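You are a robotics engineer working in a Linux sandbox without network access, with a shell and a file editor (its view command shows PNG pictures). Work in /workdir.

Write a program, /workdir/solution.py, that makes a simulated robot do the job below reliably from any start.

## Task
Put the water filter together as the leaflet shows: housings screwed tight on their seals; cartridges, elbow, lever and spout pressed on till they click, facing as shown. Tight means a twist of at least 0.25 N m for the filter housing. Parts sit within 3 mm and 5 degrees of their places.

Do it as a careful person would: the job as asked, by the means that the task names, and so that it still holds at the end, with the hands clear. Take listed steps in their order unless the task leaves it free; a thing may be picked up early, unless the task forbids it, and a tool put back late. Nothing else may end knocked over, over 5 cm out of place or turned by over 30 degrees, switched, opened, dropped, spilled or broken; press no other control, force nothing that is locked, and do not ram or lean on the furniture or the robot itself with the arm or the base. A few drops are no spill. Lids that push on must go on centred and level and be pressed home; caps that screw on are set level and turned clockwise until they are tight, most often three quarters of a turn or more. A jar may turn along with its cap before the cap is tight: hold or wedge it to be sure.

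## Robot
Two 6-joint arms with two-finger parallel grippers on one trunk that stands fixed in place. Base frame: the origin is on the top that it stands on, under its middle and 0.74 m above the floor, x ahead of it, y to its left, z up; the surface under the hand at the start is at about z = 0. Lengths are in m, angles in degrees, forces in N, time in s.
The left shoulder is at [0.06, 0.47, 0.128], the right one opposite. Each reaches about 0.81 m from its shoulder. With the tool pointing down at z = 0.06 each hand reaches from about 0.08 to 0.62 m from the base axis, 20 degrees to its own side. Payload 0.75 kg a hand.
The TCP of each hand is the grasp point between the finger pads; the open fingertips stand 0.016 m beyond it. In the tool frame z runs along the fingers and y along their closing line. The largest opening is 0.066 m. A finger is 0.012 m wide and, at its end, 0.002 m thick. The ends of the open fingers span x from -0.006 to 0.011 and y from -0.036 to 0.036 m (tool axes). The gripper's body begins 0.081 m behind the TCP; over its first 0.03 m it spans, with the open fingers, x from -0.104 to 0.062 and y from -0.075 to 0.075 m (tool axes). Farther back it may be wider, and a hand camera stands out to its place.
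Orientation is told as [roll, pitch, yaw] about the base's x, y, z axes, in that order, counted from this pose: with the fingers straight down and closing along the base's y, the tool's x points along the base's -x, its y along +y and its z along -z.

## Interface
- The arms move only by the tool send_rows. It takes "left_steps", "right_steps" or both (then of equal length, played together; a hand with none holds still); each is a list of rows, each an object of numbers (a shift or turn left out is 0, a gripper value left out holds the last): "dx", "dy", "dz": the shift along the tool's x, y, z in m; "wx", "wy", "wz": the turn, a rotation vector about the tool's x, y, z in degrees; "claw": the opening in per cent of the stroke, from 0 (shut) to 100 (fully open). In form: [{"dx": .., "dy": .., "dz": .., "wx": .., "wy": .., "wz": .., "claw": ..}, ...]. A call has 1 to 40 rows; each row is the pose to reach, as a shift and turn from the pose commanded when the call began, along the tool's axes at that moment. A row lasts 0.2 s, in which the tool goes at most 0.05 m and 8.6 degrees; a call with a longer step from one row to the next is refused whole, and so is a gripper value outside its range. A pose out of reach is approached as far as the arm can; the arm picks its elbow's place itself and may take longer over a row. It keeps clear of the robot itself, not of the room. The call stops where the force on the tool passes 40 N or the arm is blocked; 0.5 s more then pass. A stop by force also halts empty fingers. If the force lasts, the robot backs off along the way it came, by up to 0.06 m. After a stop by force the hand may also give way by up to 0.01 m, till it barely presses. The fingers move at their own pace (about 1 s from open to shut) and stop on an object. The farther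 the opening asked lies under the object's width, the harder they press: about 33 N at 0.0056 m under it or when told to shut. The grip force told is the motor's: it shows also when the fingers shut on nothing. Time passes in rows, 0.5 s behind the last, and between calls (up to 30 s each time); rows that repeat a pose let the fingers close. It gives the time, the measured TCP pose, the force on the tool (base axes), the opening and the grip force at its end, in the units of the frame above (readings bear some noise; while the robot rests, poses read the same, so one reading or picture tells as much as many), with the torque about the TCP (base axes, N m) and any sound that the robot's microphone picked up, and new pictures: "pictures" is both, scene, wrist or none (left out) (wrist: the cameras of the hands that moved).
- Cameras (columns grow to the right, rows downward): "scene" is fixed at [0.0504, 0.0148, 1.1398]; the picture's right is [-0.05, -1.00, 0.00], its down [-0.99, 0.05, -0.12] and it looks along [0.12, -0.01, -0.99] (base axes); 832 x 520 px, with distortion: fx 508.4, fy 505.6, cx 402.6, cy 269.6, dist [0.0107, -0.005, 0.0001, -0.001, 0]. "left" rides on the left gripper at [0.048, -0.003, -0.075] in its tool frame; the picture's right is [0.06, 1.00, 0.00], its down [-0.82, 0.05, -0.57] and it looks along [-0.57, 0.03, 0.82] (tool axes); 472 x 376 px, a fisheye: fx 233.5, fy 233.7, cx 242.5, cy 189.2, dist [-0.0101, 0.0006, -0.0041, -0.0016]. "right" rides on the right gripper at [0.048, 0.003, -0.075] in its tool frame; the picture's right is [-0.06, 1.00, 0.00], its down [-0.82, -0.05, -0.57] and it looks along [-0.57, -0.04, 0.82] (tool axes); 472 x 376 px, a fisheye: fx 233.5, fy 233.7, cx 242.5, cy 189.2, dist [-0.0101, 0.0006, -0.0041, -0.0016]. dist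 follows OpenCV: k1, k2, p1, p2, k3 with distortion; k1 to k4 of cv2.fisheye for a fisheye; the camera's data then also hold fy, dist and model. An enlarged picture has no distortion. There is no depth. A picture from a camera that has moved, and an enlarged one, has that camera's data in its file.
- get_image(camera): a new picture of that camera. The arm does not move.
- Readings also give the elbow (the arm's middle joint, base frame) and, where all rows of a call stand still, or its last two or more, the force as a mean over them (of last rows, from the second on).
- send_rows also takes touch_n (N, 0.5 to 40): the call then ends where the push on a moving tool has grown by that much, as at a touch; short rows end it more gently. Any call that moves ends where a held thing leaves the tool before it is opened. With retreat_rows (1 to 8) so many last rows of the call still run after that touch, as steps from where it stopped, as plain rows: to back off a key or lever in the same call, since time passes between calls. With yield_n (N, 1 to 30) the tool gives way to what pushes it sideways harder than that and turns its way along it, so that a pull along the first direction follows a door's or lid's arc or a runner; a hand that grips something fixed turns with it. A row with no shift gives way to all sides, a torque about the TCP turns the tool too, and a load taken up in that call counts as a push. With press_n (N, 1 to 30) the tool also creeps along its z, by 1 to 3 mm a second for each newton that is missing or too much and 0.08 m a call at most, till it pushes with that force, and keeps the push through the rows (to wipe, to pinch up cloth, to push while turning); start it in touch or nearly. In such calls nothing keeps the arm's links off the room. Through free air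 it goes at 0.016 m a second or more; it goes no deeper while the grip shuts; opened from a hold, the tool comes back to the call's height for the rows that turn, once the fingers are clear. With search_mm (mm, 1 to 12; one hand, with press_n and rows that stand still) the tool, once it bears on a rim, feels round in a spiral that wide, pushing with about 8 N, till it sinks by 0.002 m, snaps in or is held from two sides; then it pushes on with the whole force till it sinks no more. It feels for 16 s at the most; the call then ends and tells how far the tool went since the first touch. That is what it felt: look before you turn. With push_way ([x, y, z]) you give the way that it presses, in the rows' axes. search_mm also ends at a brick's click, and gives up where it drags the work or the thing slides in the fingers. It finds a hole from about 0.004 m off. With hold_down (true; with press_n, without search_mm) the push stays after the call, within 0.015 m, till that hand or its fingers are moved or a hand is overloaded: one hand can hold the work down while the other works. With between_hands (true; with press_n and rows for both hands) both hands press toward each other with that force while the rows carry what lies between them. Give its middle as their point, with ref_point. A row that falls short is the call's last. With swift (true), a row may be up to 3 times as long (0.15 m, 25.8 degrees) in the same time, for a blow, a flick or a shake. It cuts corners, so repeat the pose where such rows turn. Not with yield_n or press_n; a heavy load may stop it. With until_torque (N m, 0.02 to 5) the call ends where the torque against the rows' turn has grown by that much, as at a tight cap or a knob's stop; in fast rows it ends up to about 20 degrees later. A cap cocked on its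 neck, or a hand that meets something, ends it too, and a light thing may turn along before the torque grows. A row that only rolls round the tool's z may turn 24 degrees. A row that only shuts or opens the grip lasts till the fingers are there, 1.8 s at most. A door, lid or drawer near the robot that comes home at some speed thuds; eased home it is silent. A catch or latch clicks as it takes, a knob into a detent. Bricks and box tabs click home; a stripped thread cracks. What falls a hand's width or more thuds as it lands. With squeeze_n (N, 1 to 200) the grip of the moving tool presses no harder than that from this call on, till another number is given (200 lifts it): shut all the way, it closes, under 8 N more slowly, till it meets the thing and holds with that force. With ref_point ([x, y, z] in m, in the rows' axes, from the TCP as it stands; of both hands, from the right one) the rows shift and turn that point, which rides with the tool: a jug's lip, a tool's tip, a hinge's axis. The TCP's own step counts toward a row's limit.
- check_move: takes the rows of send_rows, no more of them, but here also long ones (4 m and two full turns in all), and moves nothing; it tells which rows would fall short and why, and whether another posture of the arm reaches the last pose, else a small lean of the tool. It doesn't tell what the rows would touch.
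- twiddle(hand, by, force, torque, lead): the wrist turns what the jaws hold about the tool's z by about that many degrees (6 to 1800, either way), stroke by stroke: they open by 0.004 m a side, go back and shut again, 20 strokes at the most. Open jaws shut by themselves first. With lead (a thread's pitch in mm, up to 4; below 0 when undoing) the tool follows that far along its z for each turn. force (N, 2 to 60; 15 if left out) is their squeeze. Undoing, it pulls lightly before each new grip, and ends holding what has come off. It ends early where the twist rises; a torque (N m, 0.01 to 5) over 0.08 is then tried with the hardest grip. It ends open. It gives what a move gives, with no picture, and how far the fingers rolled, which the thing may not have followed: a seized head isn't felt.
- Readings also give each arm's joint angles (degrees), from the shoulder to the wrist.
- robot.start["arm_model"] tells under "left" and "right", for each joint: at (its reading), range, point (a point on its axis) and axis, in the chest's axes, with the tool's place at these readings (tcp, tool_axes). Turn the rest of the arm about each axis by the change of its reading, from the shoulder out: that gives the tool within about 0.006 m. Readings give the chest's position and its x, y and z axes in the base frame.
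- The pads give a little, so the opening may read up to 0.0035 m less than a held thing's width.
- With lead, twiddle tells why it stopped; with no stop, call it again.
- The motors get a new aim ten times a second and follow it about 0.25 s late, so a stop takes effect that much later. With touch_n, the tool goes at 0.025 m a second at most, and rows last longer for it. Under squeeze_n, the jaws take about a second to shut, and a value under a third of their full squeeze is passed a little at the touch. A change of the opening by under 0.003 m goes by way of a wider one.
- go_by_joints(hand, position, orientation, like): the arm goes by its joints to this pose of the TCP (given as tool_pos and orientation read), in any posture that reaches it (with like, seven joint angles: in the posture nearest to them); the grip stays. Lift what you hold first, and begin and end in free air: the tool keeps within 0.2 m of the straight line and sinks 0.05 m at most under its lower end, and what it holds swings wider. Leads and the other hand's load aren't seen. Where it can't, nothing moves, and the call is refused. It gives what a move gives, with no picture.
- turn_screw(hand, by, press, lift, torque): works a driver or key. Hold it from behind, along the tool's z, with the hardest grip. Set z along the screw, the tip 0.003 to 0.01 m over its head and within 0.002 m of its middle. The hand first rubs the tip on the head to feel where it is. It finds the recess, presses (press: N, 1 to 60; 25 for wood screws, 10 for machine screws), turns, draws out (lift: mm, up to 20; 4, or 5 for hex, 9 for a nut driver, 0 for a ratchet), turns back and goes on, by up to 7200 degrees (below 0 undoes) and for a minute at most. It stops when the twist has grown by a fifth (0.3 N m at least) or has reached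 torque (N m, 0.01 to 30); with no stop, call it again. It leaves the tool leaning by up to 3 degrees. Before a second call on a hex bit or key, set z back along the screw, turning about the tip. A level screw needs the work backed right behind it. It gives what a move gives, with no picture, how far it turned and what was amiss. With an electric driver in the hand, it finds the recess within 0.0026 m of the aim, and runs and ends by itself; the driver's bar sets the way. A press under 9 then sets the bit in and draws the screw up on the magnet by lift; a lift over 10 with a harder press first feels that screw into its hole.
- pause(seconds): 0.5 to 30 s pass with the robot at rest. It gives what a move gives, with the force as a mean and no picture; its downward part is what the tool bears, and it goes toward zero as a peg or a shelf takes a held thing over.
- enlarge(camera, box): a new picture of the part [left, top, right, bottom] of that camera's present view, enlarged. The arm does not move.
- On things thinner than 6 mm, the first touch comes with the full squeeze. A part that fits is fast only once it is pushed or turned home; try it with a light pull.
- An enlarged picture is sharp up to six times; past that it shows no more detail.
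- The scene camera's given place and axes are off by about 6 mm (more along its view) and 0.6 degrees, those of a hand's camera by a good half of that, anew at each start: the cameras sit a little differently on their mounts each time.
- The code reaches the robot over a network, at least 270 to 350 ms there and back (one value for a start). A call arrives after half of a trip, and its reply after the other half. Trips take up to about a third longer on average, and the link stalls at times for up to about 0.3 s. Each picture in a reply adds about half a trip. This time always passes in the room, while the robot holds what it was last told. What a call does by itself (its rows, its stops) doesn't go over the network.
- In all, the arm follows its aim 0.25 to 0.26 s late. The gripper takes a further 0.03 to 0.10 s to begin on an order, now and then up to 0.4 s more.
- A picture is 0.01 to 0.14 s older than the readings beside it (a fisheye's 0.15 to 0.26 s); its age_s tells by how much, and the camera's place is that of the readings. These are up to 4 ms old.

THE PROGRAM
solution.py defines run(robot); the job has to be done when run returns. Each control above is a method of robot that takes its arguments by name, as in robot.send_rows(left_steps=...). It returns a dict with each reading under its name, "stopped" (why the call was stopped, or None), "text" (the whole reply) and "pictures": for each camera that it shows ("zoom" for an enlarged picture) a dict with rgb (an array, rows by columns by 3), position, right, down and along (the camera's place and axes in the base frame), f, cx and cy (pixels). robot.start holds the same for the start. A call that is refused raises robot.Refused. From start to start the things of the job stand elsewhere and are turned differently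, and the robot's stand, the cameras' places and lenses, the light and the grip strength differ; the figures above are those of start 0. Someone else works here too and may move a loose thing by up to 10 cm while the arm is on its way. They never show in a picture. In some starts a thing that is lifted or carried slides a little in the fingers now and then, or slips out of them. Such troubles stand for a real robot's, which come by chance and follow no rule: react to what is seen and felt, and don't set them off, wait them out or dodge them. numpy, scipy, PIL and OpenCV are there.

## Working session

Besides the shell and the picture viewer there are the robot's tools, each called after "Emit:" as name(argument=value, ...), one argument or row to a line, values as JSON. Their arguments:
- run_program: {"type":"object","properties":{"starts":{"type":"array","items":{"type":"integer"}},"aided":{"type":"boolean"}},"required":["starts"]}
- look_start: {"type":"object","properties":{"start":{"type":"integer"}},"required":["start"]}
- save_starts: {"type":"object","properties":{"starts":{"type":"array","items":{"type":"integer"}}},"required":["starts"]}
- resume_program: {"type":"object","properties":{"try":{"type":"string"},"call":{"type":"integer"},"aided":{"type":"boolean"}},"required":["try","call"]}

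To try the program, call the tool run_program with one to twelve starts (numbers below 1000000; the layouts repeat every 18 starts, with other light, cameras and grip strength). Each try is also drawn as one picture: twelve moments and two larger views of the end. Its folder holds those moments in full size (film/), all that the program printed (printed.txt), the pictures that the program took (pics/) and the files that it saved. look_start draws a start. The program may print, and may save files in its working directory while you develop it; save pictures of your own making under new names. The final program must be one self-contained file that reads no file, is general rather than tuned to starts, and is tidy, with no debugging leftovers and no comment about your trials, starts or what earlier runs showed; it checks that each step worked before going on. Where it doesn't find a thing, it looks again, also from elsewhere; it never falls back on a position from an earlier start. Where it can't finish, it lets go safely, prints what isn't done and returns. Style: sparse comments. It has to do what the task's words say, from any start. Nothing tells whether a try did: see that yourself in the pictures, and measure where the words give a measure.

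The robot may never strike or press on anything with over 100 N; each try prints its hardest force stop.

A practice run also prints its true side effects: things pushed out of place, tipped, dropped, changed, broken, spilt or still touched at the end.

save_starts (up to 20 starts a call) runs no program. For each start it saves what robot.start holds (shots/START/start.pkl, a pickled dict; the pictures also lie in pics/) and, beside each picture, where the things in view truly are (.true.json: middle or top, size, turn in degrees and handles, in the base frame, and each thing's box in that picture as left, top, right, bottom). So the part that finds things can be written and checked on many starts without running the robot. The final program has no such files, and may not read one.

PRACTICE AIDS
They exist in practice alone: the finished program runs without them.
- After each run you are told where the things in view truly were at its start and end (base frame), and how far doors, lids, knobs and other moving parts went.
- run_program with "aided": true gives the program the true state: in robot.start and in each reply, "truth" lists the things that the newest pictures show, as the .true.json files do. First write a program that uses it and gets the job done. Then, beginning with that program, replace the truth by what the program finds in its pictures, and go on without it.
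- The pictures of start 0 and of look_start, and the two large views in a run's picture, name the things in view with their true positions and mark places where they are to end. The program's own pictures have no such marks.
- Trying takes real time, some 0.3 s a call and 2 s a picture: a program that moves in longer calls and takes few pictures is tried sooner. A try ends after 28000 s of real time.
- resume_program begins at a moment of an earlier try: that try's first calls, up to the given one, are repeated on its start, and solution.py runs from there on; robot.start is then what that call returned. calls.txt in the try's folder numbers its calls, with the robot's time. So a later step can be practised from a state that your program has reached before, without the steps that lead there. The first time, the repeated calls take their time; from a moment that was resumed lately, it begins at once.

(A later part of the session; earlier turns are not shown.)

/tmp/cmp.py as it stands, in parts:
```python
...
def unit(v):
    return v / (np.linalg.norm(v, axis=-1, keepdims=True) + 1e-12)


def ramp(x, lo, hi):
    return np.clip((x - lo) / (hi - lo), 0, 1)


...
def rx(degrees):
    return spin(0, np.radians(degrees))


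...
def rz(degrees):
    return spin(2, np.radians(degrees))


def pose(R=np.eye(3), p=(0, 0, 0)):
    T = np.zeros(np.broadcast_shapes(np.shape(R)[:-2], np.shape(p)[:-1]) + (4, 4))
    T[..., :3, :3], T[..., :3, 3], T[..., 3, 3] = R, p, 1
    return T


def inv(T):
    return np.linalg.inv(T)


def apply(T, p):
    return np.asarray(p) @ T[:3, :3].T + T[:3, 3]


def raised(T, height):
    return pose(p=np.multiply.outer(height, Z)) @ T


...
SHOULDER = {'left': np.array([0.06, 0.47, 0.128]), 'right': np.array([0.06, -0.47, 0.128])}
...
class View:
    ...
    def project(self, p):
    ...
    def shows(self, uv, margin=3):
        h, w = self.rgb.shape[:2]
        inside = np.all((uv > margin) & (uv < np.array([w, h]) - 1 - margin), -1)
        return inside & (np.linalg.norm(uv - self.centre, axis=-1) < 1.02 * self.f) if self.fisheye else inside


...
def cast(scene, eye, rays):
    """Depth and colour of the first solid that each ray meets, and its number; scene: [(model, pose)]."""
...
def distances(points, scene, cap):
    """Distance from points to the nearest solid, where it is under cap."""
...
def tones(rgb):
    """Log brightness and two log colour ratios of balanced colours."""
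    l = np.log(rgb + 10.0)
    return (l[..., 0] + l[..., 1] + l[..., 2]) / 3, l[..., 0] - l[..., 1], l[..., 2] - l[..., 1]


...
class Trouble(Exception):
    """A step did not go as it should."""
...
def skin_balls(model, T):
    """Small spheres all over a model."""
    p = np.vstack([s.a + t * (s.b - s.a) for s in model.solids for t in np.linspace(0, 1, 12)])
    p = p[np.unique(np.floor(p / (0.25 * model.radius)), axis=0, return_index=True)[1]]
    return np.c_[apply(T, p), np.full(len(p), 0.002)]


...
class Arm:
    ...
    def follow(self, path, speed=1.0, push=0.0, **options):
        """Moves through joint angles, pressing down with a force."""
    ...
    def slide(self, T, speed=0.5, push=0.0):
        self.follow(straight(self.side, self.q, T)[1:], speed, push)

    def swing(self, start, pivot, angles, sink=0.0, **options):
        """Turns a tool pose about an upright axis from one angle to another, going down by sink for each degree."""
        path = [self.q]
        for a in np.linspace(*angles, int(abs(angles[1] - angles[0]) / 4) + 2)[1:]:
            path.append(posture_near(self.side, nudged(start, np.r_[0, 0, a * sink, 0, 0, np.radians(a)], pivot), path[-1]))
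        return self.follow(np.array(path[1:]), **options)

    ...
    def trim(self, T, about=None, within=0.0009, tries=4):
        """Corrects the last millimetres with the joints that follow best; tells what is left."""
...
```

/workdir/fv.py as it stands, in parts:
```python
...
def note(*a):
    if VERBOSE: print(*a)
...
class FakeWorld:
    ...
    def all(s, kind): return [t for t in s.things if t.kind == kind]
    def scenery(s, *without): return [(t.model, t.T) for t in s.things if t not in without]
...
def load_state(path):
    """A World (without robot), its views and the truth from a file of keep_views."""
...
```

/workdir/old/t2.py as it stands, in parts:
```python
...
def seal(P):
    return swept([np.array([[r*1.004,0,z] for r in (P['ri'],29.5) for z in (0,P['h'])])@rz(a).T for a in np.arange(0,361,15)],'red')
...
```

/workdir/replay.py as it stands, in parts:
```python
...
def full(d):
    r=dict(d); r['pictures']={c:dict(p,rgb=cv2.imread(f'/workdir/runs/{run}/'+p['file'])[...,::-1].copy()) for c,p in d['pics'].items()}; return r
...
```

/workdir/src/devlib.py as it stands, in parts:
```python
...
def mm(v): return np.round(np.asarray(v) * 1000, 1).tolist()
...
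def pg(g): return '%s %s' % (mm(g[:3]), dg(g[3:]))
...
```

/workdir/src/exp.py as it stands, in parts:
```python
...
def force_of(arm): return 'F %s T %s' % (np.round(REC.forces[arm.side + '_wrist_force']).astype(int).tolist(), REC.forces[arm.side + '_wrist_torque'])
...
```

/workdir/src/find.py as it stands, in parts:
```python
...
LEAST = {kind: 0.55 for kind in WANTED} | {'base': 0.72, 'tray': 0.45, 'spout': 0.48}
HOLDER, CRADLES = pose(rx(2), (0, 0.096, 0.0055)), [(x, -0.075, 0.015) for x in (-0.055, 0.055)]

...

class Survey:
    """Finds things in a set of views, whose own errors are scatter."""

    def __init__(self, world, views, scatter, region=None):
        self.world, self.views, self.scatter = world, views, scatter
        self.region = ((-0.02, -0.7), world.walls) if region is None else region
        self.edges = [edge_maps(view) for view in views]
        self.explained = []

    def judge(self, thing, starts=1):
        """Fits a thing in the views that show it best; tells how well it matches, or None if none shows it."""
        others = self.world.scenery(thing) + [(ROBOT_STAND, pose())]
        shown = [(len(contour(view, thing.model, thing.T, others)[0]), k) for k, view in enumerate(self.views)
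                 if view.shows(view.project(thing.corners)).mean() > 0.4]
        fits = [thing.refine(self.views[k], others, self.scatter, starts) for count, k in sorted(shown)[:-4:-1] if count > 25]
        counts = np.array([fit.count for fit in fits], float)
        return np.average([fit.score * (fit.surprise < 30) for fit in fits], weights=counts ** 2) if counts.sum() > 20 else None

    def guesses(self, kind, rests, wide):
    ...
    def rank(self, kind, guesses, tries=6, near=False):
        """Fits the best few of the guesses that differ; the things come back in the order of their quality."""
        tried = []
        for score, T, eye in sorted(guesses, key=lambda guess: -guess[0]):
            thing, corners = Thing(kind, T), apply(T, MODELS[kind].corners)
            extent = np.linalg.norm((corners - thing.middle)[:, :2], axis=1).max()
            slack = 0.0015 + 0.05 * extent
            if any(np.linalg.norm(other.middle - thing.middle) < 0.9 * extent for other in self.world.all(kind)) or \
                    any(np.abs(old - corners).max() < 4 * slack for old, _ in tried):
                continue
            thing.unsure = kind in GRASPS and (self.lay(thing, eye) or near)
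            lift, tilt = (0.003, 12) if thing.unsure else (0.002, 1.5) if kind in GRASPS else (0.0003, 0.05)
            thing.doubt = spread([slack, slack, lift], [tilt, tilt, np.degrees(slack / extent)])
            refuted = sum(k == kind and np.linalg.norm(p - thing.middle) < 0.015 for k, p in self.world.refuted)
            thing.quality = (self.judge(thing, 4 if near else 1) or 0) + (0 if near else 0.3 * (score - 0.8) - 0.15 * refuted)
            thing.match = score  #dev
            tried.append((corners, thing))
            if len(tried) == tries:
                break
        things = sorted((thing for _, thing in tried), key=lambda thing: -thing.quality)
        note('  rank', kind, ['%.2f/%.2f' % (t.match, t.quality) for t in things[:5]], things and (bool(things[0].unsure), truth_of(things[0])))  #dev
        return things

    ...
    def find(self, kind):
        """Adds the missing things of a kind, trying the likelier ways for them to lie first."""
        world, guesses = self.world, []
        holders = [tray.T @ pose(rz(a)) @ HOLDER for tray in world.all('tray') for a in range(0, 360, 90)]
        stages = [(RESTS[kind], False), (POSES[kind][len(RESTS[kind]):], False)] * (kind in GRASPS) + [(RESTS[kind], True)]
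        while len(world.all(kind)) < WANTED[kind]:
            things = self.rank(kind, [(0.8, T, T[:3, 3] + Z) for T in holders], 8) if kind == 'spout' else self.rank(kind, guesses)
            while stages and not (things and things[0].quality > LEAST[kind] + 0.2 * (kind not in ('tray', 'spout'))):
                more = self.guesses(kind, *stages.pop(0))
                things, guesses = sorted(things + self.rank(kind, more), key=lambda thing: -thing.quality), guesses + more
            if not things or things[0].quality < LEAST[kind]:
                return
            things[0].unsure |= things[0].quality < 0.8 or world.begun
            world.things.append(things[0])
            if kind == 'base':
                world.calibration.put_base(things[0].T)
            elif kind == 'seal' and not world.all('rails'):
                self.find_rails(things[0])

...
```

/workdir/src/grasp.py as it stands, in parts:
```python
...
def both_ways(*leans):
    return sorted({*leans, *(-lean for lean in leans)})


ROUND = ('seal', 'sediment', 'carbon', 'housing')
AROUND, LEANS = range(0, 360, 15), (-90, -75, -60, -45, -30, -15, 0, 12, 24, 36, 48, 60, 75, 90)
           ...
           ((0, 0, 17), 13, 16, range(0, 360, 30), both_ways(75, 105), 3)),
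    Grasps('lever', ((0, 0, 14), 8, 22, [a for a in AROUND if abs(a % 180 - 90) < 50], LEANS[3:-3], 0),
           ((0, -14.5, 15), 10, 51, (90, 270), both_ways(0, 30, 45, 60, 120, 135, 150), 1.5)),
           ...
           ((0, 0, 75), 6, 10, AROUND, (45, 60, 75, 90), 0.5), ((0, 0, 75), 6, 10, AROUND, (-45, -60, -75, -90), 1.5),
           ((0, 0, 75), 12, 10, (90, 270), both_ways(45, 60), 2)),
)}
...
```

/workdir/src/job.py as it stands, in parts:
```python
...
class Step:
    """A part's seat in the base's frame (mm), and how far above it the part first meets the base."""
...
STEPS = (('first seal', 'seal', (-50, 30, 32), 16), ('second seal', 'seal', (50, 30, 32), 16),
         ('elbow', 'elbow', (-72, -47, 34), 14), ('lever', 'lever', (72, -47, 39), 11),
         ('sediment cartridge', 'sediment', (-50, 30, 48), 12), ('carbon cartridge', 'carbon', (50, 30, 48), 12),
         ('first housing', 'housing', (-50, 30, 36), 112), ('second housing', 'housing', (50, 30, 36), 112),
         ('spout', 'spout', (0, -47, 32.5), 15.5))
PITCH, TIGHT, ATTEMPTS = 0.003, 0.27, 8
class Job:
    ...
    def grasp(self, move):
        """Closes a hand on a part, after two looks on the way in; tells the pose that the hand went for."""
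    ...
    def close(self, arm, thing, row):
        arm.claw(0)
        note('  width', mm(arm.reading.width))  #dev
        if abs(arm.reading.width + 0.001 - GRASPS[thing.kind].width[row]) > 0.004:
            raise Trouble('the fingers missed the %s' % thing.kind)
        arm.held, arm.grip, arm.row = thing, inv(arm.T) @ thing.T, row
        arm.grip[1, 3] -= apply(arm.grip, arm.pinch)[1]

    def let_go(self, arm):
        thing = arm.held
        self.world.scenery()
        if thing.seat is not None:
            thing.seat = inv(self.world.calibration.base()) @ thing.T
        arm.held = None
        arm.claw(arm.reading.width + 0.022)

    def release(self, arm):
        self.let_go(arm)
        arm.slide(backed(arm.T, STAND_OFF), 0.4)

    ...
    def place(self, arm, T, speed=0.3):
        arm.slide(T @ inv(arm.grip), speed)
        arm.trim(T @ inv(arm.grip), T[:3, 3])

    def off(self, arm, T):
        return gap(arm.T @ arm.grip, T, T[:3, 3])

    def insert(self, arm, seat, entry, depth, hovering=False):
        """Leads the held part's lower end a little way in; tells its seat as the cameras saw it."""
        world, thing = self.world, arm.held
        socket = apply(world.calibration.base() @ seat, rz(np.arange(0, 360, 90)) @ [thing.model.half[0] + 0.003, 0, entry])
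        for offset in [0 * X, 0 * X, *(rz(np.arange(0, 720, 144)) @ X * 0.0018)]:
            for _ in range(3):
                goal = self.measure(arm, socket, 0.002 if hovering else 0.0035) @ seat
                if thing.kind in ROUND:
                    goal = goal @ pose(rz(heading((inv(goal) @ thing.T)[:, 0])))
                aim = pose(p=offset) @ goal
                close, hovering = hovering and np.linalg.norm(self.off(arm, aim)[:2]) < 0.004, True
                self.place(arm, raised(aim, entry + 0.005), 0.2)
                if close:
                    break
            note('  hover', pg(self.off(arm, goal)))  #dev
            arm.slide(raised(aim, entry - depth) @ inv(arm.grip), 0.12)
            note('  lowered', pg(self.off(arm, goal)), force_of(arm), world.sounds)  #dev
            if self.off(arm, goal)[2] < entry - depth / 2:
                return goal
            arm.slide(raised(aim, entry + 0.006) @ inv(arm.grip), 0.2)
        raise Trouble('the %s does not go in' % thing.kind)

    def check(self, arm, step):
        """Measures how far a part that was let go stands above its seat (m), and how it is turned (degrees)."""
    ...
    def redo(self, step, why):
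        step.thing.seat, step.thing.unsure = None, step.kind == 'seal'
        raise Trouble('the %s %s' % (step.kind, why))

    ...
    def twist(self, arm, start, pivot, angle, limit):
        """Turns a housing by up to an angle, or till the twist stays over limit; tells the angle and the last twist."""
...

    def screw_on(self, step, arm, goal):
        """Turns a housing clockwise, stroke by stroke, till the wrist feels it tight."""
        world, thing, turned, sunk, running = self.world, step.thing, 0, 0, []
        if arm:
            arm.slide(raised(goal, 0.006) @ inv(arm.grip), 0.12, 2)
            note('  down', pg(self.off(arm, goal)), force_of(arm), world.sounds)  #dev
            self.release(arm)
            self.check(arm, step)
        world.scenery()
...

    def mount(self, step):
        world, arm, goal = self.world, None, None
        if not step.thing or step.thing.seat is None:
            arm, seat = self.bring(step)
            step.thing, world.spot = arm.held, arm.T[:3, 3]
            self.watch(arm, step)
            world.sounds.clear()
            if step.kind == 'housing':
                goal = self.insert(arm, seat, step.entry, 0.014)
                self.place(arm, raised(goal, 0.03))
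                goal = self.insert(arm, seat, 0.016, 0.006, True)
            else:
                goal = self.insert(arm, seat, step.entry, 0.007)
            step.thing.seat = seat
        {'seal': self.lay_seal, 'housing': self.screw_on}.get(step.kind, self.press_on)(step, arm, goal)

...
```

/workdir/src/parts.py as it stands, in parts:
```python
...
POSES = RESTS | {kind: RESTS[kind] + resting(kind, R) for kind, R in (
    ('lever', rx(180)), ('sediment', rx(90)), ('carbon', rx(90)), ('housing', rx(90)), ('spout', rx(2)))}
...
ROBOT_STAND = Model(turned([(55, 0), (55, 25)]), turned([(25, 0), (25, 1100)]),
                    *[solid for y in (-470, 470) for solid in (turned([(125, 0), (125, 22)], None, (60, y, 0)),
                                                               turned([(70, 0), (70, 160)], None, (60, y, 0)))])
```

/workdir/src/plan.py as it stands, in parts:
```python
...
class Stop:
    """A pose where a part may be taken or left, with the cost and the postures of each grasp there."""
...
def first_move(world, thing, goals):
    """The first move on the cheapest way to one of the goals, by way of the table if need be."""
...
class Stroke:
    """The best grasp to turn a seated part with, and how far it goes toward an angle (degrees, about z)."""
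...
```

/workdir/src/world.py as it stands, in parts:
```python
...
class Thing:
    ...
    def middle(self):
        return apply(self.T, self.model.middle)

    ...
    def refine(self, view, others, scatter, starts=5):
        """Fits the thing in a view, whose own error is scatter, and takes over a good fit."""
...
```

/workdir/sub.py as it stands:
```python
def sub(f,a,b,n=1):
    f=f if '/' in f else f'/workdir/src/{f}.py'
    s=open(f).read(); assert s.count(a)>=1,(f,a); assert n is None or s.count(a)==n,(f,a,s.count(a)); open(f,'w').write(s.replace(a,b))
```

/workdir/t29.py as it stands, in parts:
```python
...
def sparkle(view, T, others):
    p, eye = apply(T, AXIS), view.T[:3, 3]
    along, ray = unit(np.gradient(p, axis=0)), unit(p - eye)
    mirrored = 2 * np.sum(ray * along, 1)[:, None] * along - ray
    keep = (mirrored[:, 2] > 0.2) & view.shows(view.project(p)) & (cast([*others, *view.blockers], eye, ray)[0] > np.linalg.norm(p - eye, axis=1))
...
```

```bash
cd /workdir && python - <<'E'
from sub import sub
sub('grasp', "((0, 0, 75), 12, 10, (90, 270), both_ways(45, 60), 2)),", "((0, 0, 75), 12, 10, (0, 180), both_ways(45, 60, 75, 90), 2)),")
sub('grasp', "if abs(a % 180 - 90) < 50], LEANS[3:-3], 0),", "if abs(a % 180 - 90) < 35], LEANS[3:-3], 0),")
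sub('find', '''class Survey:
''', '''def sparkle(views, T, others):
    """How much of the spout at T glitters where its chrome mirrors the room above, 0 to 1."""
    p, found = apply(T, SPOUT_AXIS), [np.full(1, 0.75)]
    along = unit(np.gradient(p, axis=0))
    for view in views:
        eye = view.T[:3, 3]
        ray = unit(p - eye)
        seen = view.shows(view.project(p)) & (cast([*others, *view.blockers], eye, ray)[0] > np.linalg.norm(p - eye, axis=1))
        across = unit(np.cross(along, ray))[:, None] * np.linspace(-0.003, 0.003, 7)[:, None]
        y = tones(cv2.remap(view.image, np.float32(view.project(p[:, None] + across)), None, cv2.INTER_LINEAR))[0]
        upward = 2 * np.sum(ray * along, 1) * along[:, 2] - ray[:, 2] > 0.2
        found.append((ramp(y.std(1), 0.05, 0.15) * ramp(y.max(1), 4.5, 4.9))[seen & upward])
    return np.concatenate(found).mean()


class Survey:
''')
sub('find', '''        fits = [thing.refine(self.views[k], others, self.scatter, starts) for count, k in sorted(shown)[:-4:-1] if count > 25]
        counts = np.array([fit.count for fit in fits], float)
        return np.average([fit.score * (fit.surprise < 30) for fit in fits], weights=counts ** 2) if counts.sum() > 20 else None
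''', '''        views = [self.views[k] for count, k in sorted(shown)[:-4:-1] if count > 25]
        fits = [thing.refine(view, others, self.scatter, starts) for view in views]
        counts = np.array([fit.count for fit in fits], float)
        if counts.sum() > 20:
            quality = np.average([fit.score * (fit.surprise < 30) for fit in fits], weights=counts ** 2)
            return quality + 0.4 * (sparkle(views, thing.T, others) - 0.75) if thing.kind == 'spout' else quality
''')
sub('find', "(self.judge(thing, 4 if near else 1) or 0)", "(self.judge(thing, 4 if near or kind == 'spout' else 1) or 0)")
sub('find', '''HOLDER, CRADLES =''', '''SPOUT_AXIS = np.array([*np.outer(range(15, 130, 8), Z), *(rx(np.arange(0, 181, 15)) @ Y * 30 + [0, -30, 130])]) / 1000
HOLDER, CRADLES =''')
sub('find', "things[0].unsure |= things[0].quality < 0.8 or world.begun", "things[0].unsure |= things[0].quality < 0.8 or world.begun or things[0].T[2, 2] < 0.9")
sub('job', '''            arm.slide(raised(aim, entry - depth) @ inv(arm.grip), 0.12)
            note('  lowered', pg(self.off(arm, goal)), force_of(arm), world.sounds)  #dev
            if self.off(arm, goal)[2] < entry - depth / 2:
                return goal
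''', '''            for push in (0, 1):
                arm.slide(raised(aim, entry - 0.007) @ inv(arm.grip), 0.12, push)
                note('  lowered', push, pg(self.off(arm, goal)), force_of(arm), world.sounds)  #dev
                if self.off(arm, goal)[2] < entry - 0.0035:
                    return goal
''')
sub('job', "def insert(self, arm, seat, entry, depth, hovering=False):", "def insert(self, arm, seat, entry, hovering=False):")
sub('job', '''            if step.kind == 'housing':
                goal = self.insert(arm, seat, step.entry, 0.014)
                self.place(arm, raised(goal, 0.03))
                goal = self.insert(arm, seat, 0.016, 0.006, True)
            else:
                goal = self.insert(arm, seat, step.entry, 0.007)
''', '''            goal = self.insert(arm, seat, step.entry)
            if step.kind == 'housing':
                arm.slide(raised(goal, 0.098) @ inv(arm.grip), 0.12)
                self.place(arm, raised(goal, 0.03))
                goal = self.insert(arm, seat, 0.0145, True)
''')
s = open('src/job.py').read()
a, b = s.index('    def screw_on(self, step, arm, goal):'), s.index('    def mount(self, step):')
s = s[:a] + '''    def strokes(self, thing, torques):
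        """Turns a housing clockwise by a turn or so, stroke by stroke; tells whether the wrist has felt it tight."""
        stroke, turned = Stroke(self.world, thing, -300), 0
        note('STROKE', stroke.side, stroke.row, round(stroke.angle), round(stroke.cost, 1))  #dev
        arm, start = self.grasp(stroke)
        upright, pivot = thing.T, apply(thing.T, arm.pinch)
        while True:
            limit = TIGHT + np.clip(np.median(torques or 0.2), 0.1, 0.3)
            angle, torque = self.twist(arm, raised(start, turned * PITCH / 360), pivot, stroke.angle, limit)
            turned += angle
            torques.append(torque)
            note('  turned', round(turned), round(limit, 2))  #dev
            if torque > limit or turned < -400:
                arm.follow(arm.q[None], 0.5)
                self.release(arm)
                return arm, torque > limit
            self.let_go(arm)
            arm.swing(raised(start, turned * PITCH / 360), pivot, (angle, 0))
            arm.trim(raised(start, turned * PITCH / 360), within=0.0012)
            thing.T = raised(upright, turned * PITCH / 360)
            self.close(arm, thing, stroke.row)

    def screw_on(self, step, arm, goal):
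        """Turns a housing till it feels tight and is seen to sit on its seal."""
        torques = []
        if arm:
            arm.slide(raised(goal, 0.006) @ inv(arm.grip), 0.12, 2)
            note('  down', pg(self.off(arm, goal)), force_of(arm), self.world.sounds)  #dev
            self.release(arm)
            self.check(arm, step)
        for _ in range(5):
            self.world.scenery()
            arm, tight = self.strokes(step.thing, torques)
            height, _ = self.check(arm, step)
            if tight and height < 0.002:
                return
            if height > 0.008 and len(torques) > 3:
                self.redo(step, 'has not caught the thread')
        raise Trouble('the housing is not tight on its seal')

''' + s[b:]
open('src/job.py', 'w').write(s)
E
cat > t30.py <<'E'
# planning coverage: parts in all poses at random places
import fv, dev, sys
from fv import *
from multiprocessing import Pool
fv.VERBOSE = False
FS = [sorted(glob.glob(f'runs/022_start{r}/hand*'))[0] for r in (38, 40, 41, 42, 43, 44, 45, 46, 47, 48, 53)]
def setup(k, seed):
    rng = np.random.default_rng(seed)
    w, _, e = load_state(FS[seed % len(FS)])
    for a in w.arms.values(): a.held = None
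    steps = [Step(*s) for s in STEPS]
    for s in steps[:k]:
        t = [t for t in w.all(s.kind) if t.seat is None][0]; t.seat = s.seat
    step = steps[k]; th = [t for t in w.all(step.kind) if t.seat is None][0]
    if k == 0 or k == 1: pass
    return w, step, th, rng
def one(job):
    k, pi, seed, region = job
    w, step, th, rng = setup(k, seed)
    base = w.calibration.base()
    scene = [(ROBOT_STAND, pose()), *w.scenery(th)]
    while True:
        T = pose(rz(rng.uniform(0, 360)), rng.uniform([0.1, -0.4, 0], [0.55, 0.45, 0])) @ POSES[step.kind][pi]
        b = skin_balls(th.model, T)[:, :3]
        if distances(b, scene, np.full(len(b), 0.03)).min() > 0.003: break
    th.T = T; t0 = time.process_time()
    seat = raised(base @ step.seat, 0.005 * (step.kind == 'seal')); yaws = (0,) if step.kind in ROUND else range(-180, 180, 30)
    st = Stop(w, th, T); can = any(np.isfinite(st.cost[s]).any() for s in SHOULDER)
    goals = [Stop(w, th, seat @ pose(rz(a)), step.entry + 0.02, (1.5 + abs(a) / 180) * (a != 0)) for a in yaws]
    m = first_move(w, th, goals) if can else None
    return k, pi, can, m is not None, m and m.end in goals, m and m.cost, time.process_time() - t0, seed
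if __name__ == '__main__':
    ks = [int(a) for a in sys.argv[1].split(',')]
    jobs = [(k, pi, seed, 0) for k in ks for pi in range(len(POSES[STEPS[k][1]])) for seed in range(int(sys.argv[2]))]
    rs = Pool(2).map(one, jobs, 1)
    for key in sorted({r[:2] for r in rs}):
        q = [r for r in rs if r[:2] == key]
        print(STEPS[key[0]][0], key[1], 'n', len(q), 'graspable', sum(r[2] for r in q), 'plan', sum(r[3] for r in q), 'direct', sum(bool(r[4]) for r in q), 'cost', np.round(np.percentile([r[5] for r in q if r[3]] or [0], [50, 90]), 1), 'cpu %.1f' % np.mean([r[6] for r in q]), 'no plan', [r[7] for r in q if r[2] and not r[3]])
E
time OMP_NUM_THREADS=1 python t30.py 1,2,3,5,7,8 16
```

```text
second seal 0 n 16 graspable 11 plan 11 direct 9 cost [2.4 5.2] cpu 0.4 no plan []
elbow 0 n 16 graspable 14 plan 14 direct 9 cost [3.  4.2] cpu 1.0 no plan []
elbow 1 n 16 graspable 13 plan 13 direct 7 cost [2.8 5.1] cpu 1.1 no plan []
lever 0 n 16 graspable 13 plan 13 direct 12 cost [0.3 2.3] cpu 0.7 no plan []
lever 1 n 16 graspable 0 plan 0 direct 0 cost [0. 0.] cpu 0.6 no plan []
lever 2 n 16 graspable 0 plan 0 direct 0 cost [0. 0.] cpu 0.6 no plan []
lever 3 n 16 graspable 9 plan 0 direct 0 cost [0. 0.] cpu 3.1 no plan [0, 2, 4, 6, 8, 10, 11, 13, 15]
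carbon cartridge 0 n 16 graspable 16 plan 16 direct 16 cost [0.3 0.6] cpu 0.3 no plan []
carbon cartridge 1 n 16 graspable 14 plan 13 direct 10 cost [1.4 9.4] cpu 2.9 no plan [1]
second housing 0 n 16 graspable 16 plan 16 direct 16 cost [0.4 0.9] cpu 0.4 no plan []
second housing 1 n 16 graspable 15 plan 15 direct 14 cost [1.5 2.2] cpu 0.5 no plan []
spout 0 n 16 graspable 14 plan 14 direct 14 cost [5.6 6.4] cpu 3.2 no plan []
spout 1 n 16 graspable 14 plan 14 direct 13 cost [5.1 5.7] cpu 3.5 no plan []
spout 2 n 16 graspable 16 plan 16 direct 16 cost [0.8 2.5] cpu 1.3 no plan []
real	2m42.304s
user	5m21.307s
sys	0m0.311s
```

```bash
cd /workdir && python - <<'E'
from sub import sub
sub('grasp', "((0, -14.5, 15), 10, 51, (90, 270), both_ways(0, 30, 45, 60, 120, 135, 150), 1.5)),", "((0, -14.5, 15), 11, 51, (0, 180), both_ways(0, 30, 45, 60, 90, 120, 135, 150), 1.5)),")
E
time OMP_NUM_THREADS=1 python t30.py 3 16; cat > t31.py <<'E'
from t30 import *
for k, pi in ((1, 0), (2, 0), (3, 0), (8, 0), (5, 1)):
  for seed in range(16):
    w, step, th, rng = setup(k, seed)
    scene = [(ROBOT_STAND, pose()), *w.scenery(th)]
    while True:
        T = pose(rz(rng.uniform(0, 360)), rng.uniform([0.1, -0.4, 0], [0.55, 0.45, 0])) @ POSES[step.kind][pi]
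        b = skin_balls(th.model, T)[:, :3]
        if distances(b, scene, np.full(len(b), 0.03)).min() > 0.003: break
    th.T = T; st = Stop(w, th, T)
    if not any(np.isfinite(st.cost[s]).any() for s in SHOULDER):
        near = sorted((round(1000 * distances(b, [(t.model, t.T)], np.full(len(b), 0.2)).min()), t.kind) for t in w.things if t is not th)[:3]
        print(step.kind, seed, mm(th.middle[:2]), near)
E
OMP_NUM_THREADS=1 python t31.py
```

```text
lever 0 n 16 graspable 13 plan 13 direct 12 cost [0.3 2.2] cpu 0.7 no plan []
lever 1 n 16 graspable 0 plan 0 direct 0 cost [0. 0.] cpu 0.6 no plan []
lever 2 n 16 graspable 0 plan 0 direct 0 cost [0. 0.] cpu 0.6 no plan []
lever 3 n 16 graspable 10 plan 0 direct 0 cost [0. 0.] cpu 3.6 no plan [0, 3, 4, 5, 6, 8, 9, 10, 13, 15]
seal 2 [252.6, 44.4] [(7, 'base'), (33, 'seal'), (79, 'elbow')]
seal 6 [254.5, -86.3] [(7, 'base'), (28, 'seal'), (58, 'tray')]
seal 7 [300.3, 28.9] [(7, 'base'), (51, 'seal'), (61, 'housing')]
seal 11 [324.7, 111.3] [(7, 'base'), (56, 'seal'), (109, 'lever')]
seal 14 [431.2, -61.1] [(7, 'base'), (29, 'seal'), (56, 'leaflet')]
elbow 1 [535.1, -255.9] [(18, 'housing'), (28, 'leaflet'), (89, 'tray')]
elbow 12 [547.1, -248.0] [(24, 'leaflet'), (47, 'housing'), (98, 'tray')]
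lever 1 [526.6, -263.0] [(9, 'housing'), (27, 'leaflet'), (92, 'tray')]
lever 12 [540.5, -239.0] [(21, 'leaflet'), (38, 'housing'), (88, 'tray')]
lever 14 [504.6, 82.8] [(6, 'leaflet'), (25, 'base'), (65, 'seal')]
spout 6 [624.3, 280.4] [(46, 'leaflet'), (134, 'tray'), (168, 'rails')]
spout 7 [418.2, -11.9] [(13, 'base'), (25, 'leaflet'), (36, 'lever')]
carbon 5 [416.5, 21.1] [(26, 'base'), (35, 'leaflet'), (38, 'lever')]
carbon 12 [576.0, -238.8] [(13, 'leaflet'), (33, 'housing'), (97, 'tray')]
real	0m45.814s
user	1m28.985s
sys	0m0.286s
```

```bash
cd /workdir && python - <<'E'
from sub import sub
sub('grasp', "((0, -14.5, 15), 11, 51, (0, 180), both_ways(0, 30, 45, 60, 90, 120, 135, 150), 1.5)),", "((0, -14.5, 15), 11.5, 51, (-10, 10, 170, 190), both_ways(0, 30, 45, 60, 90, 120, 135, 150), 1.5)),")
E
time OMP_NUM_THREADS=1 python t30.py 3 16
```

```text
lever 0 n 16 graspable 14 plan 14 direct 12 cost [0.4 2.3] cpu 0.8 no plan []
lever 1 n 16 graspable 14 plan 14 direct 5 cost [5.2 6.8] cpu 2.2 no plan []
lever 2 n 16 graspable 13 plan 13 direct 5 cost [4.5 5.9] cpu 2.0 no plan []
lever 3 n 16 graspable 11 plan 7 direct 0 cost [6.3 6.8] cpu 3.2 no plan [5, 11, 13, 15]
real	1m8.724s
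user	2m13.336s
sys	0m0.247s
```

```bash
cd /workdir && ls && cat build.sh && wc -l src/*.py && df -h . | tail -1 && du -sh runs && nproc
```

```text
__pycache__
build.sh
dev.py
ft.py
fv.py
mont.py
old
pics
replay.py
runs
shots
show.sh
solution.py
src
start0
sub.py
t1.py
t10.py
t2.py
t20.py
t21.py
t22.py
t23.py
t24.py
t25.py
t26.py
t27.py
t28.py
t29.py
t3.py
t30.py
t31.py
t4.py
t5.py
t6.py
t7.py
t8.py
t9.py
tmp
#!/bin/bash
# usage: build.sh extra modules
cd /workdir/src; out=/workdir/solution.py; : > $out
for m in kin cam solid parts fit calib arm grasp world plan find job "$@"; do [ -f $m.py ] && cat $m.py >> $out; done
python -m py_compile $out && wc -l $out
   219 src/arm.py
    75 src/calib.py
    37 src/cam.py
    56 src/devlib.py
    31 src/exp.py
     6 src/exp1.py
     4 src/exp2.py
    22 src/exp3.py
     8 src/exp4.py
    25 src/fake.py
   356 src/find.py
   149 src/fit.py
    68 src/grasp.py
   407 src/job.py
   166 src/kin.py
    84 src/parts.py
    93 src/plan.py
   100 src/solid.py
   171 src/world.py
  2077 total
/dev/vda        252G  4.2G   77G   6% /
2.8G	runs
2
```

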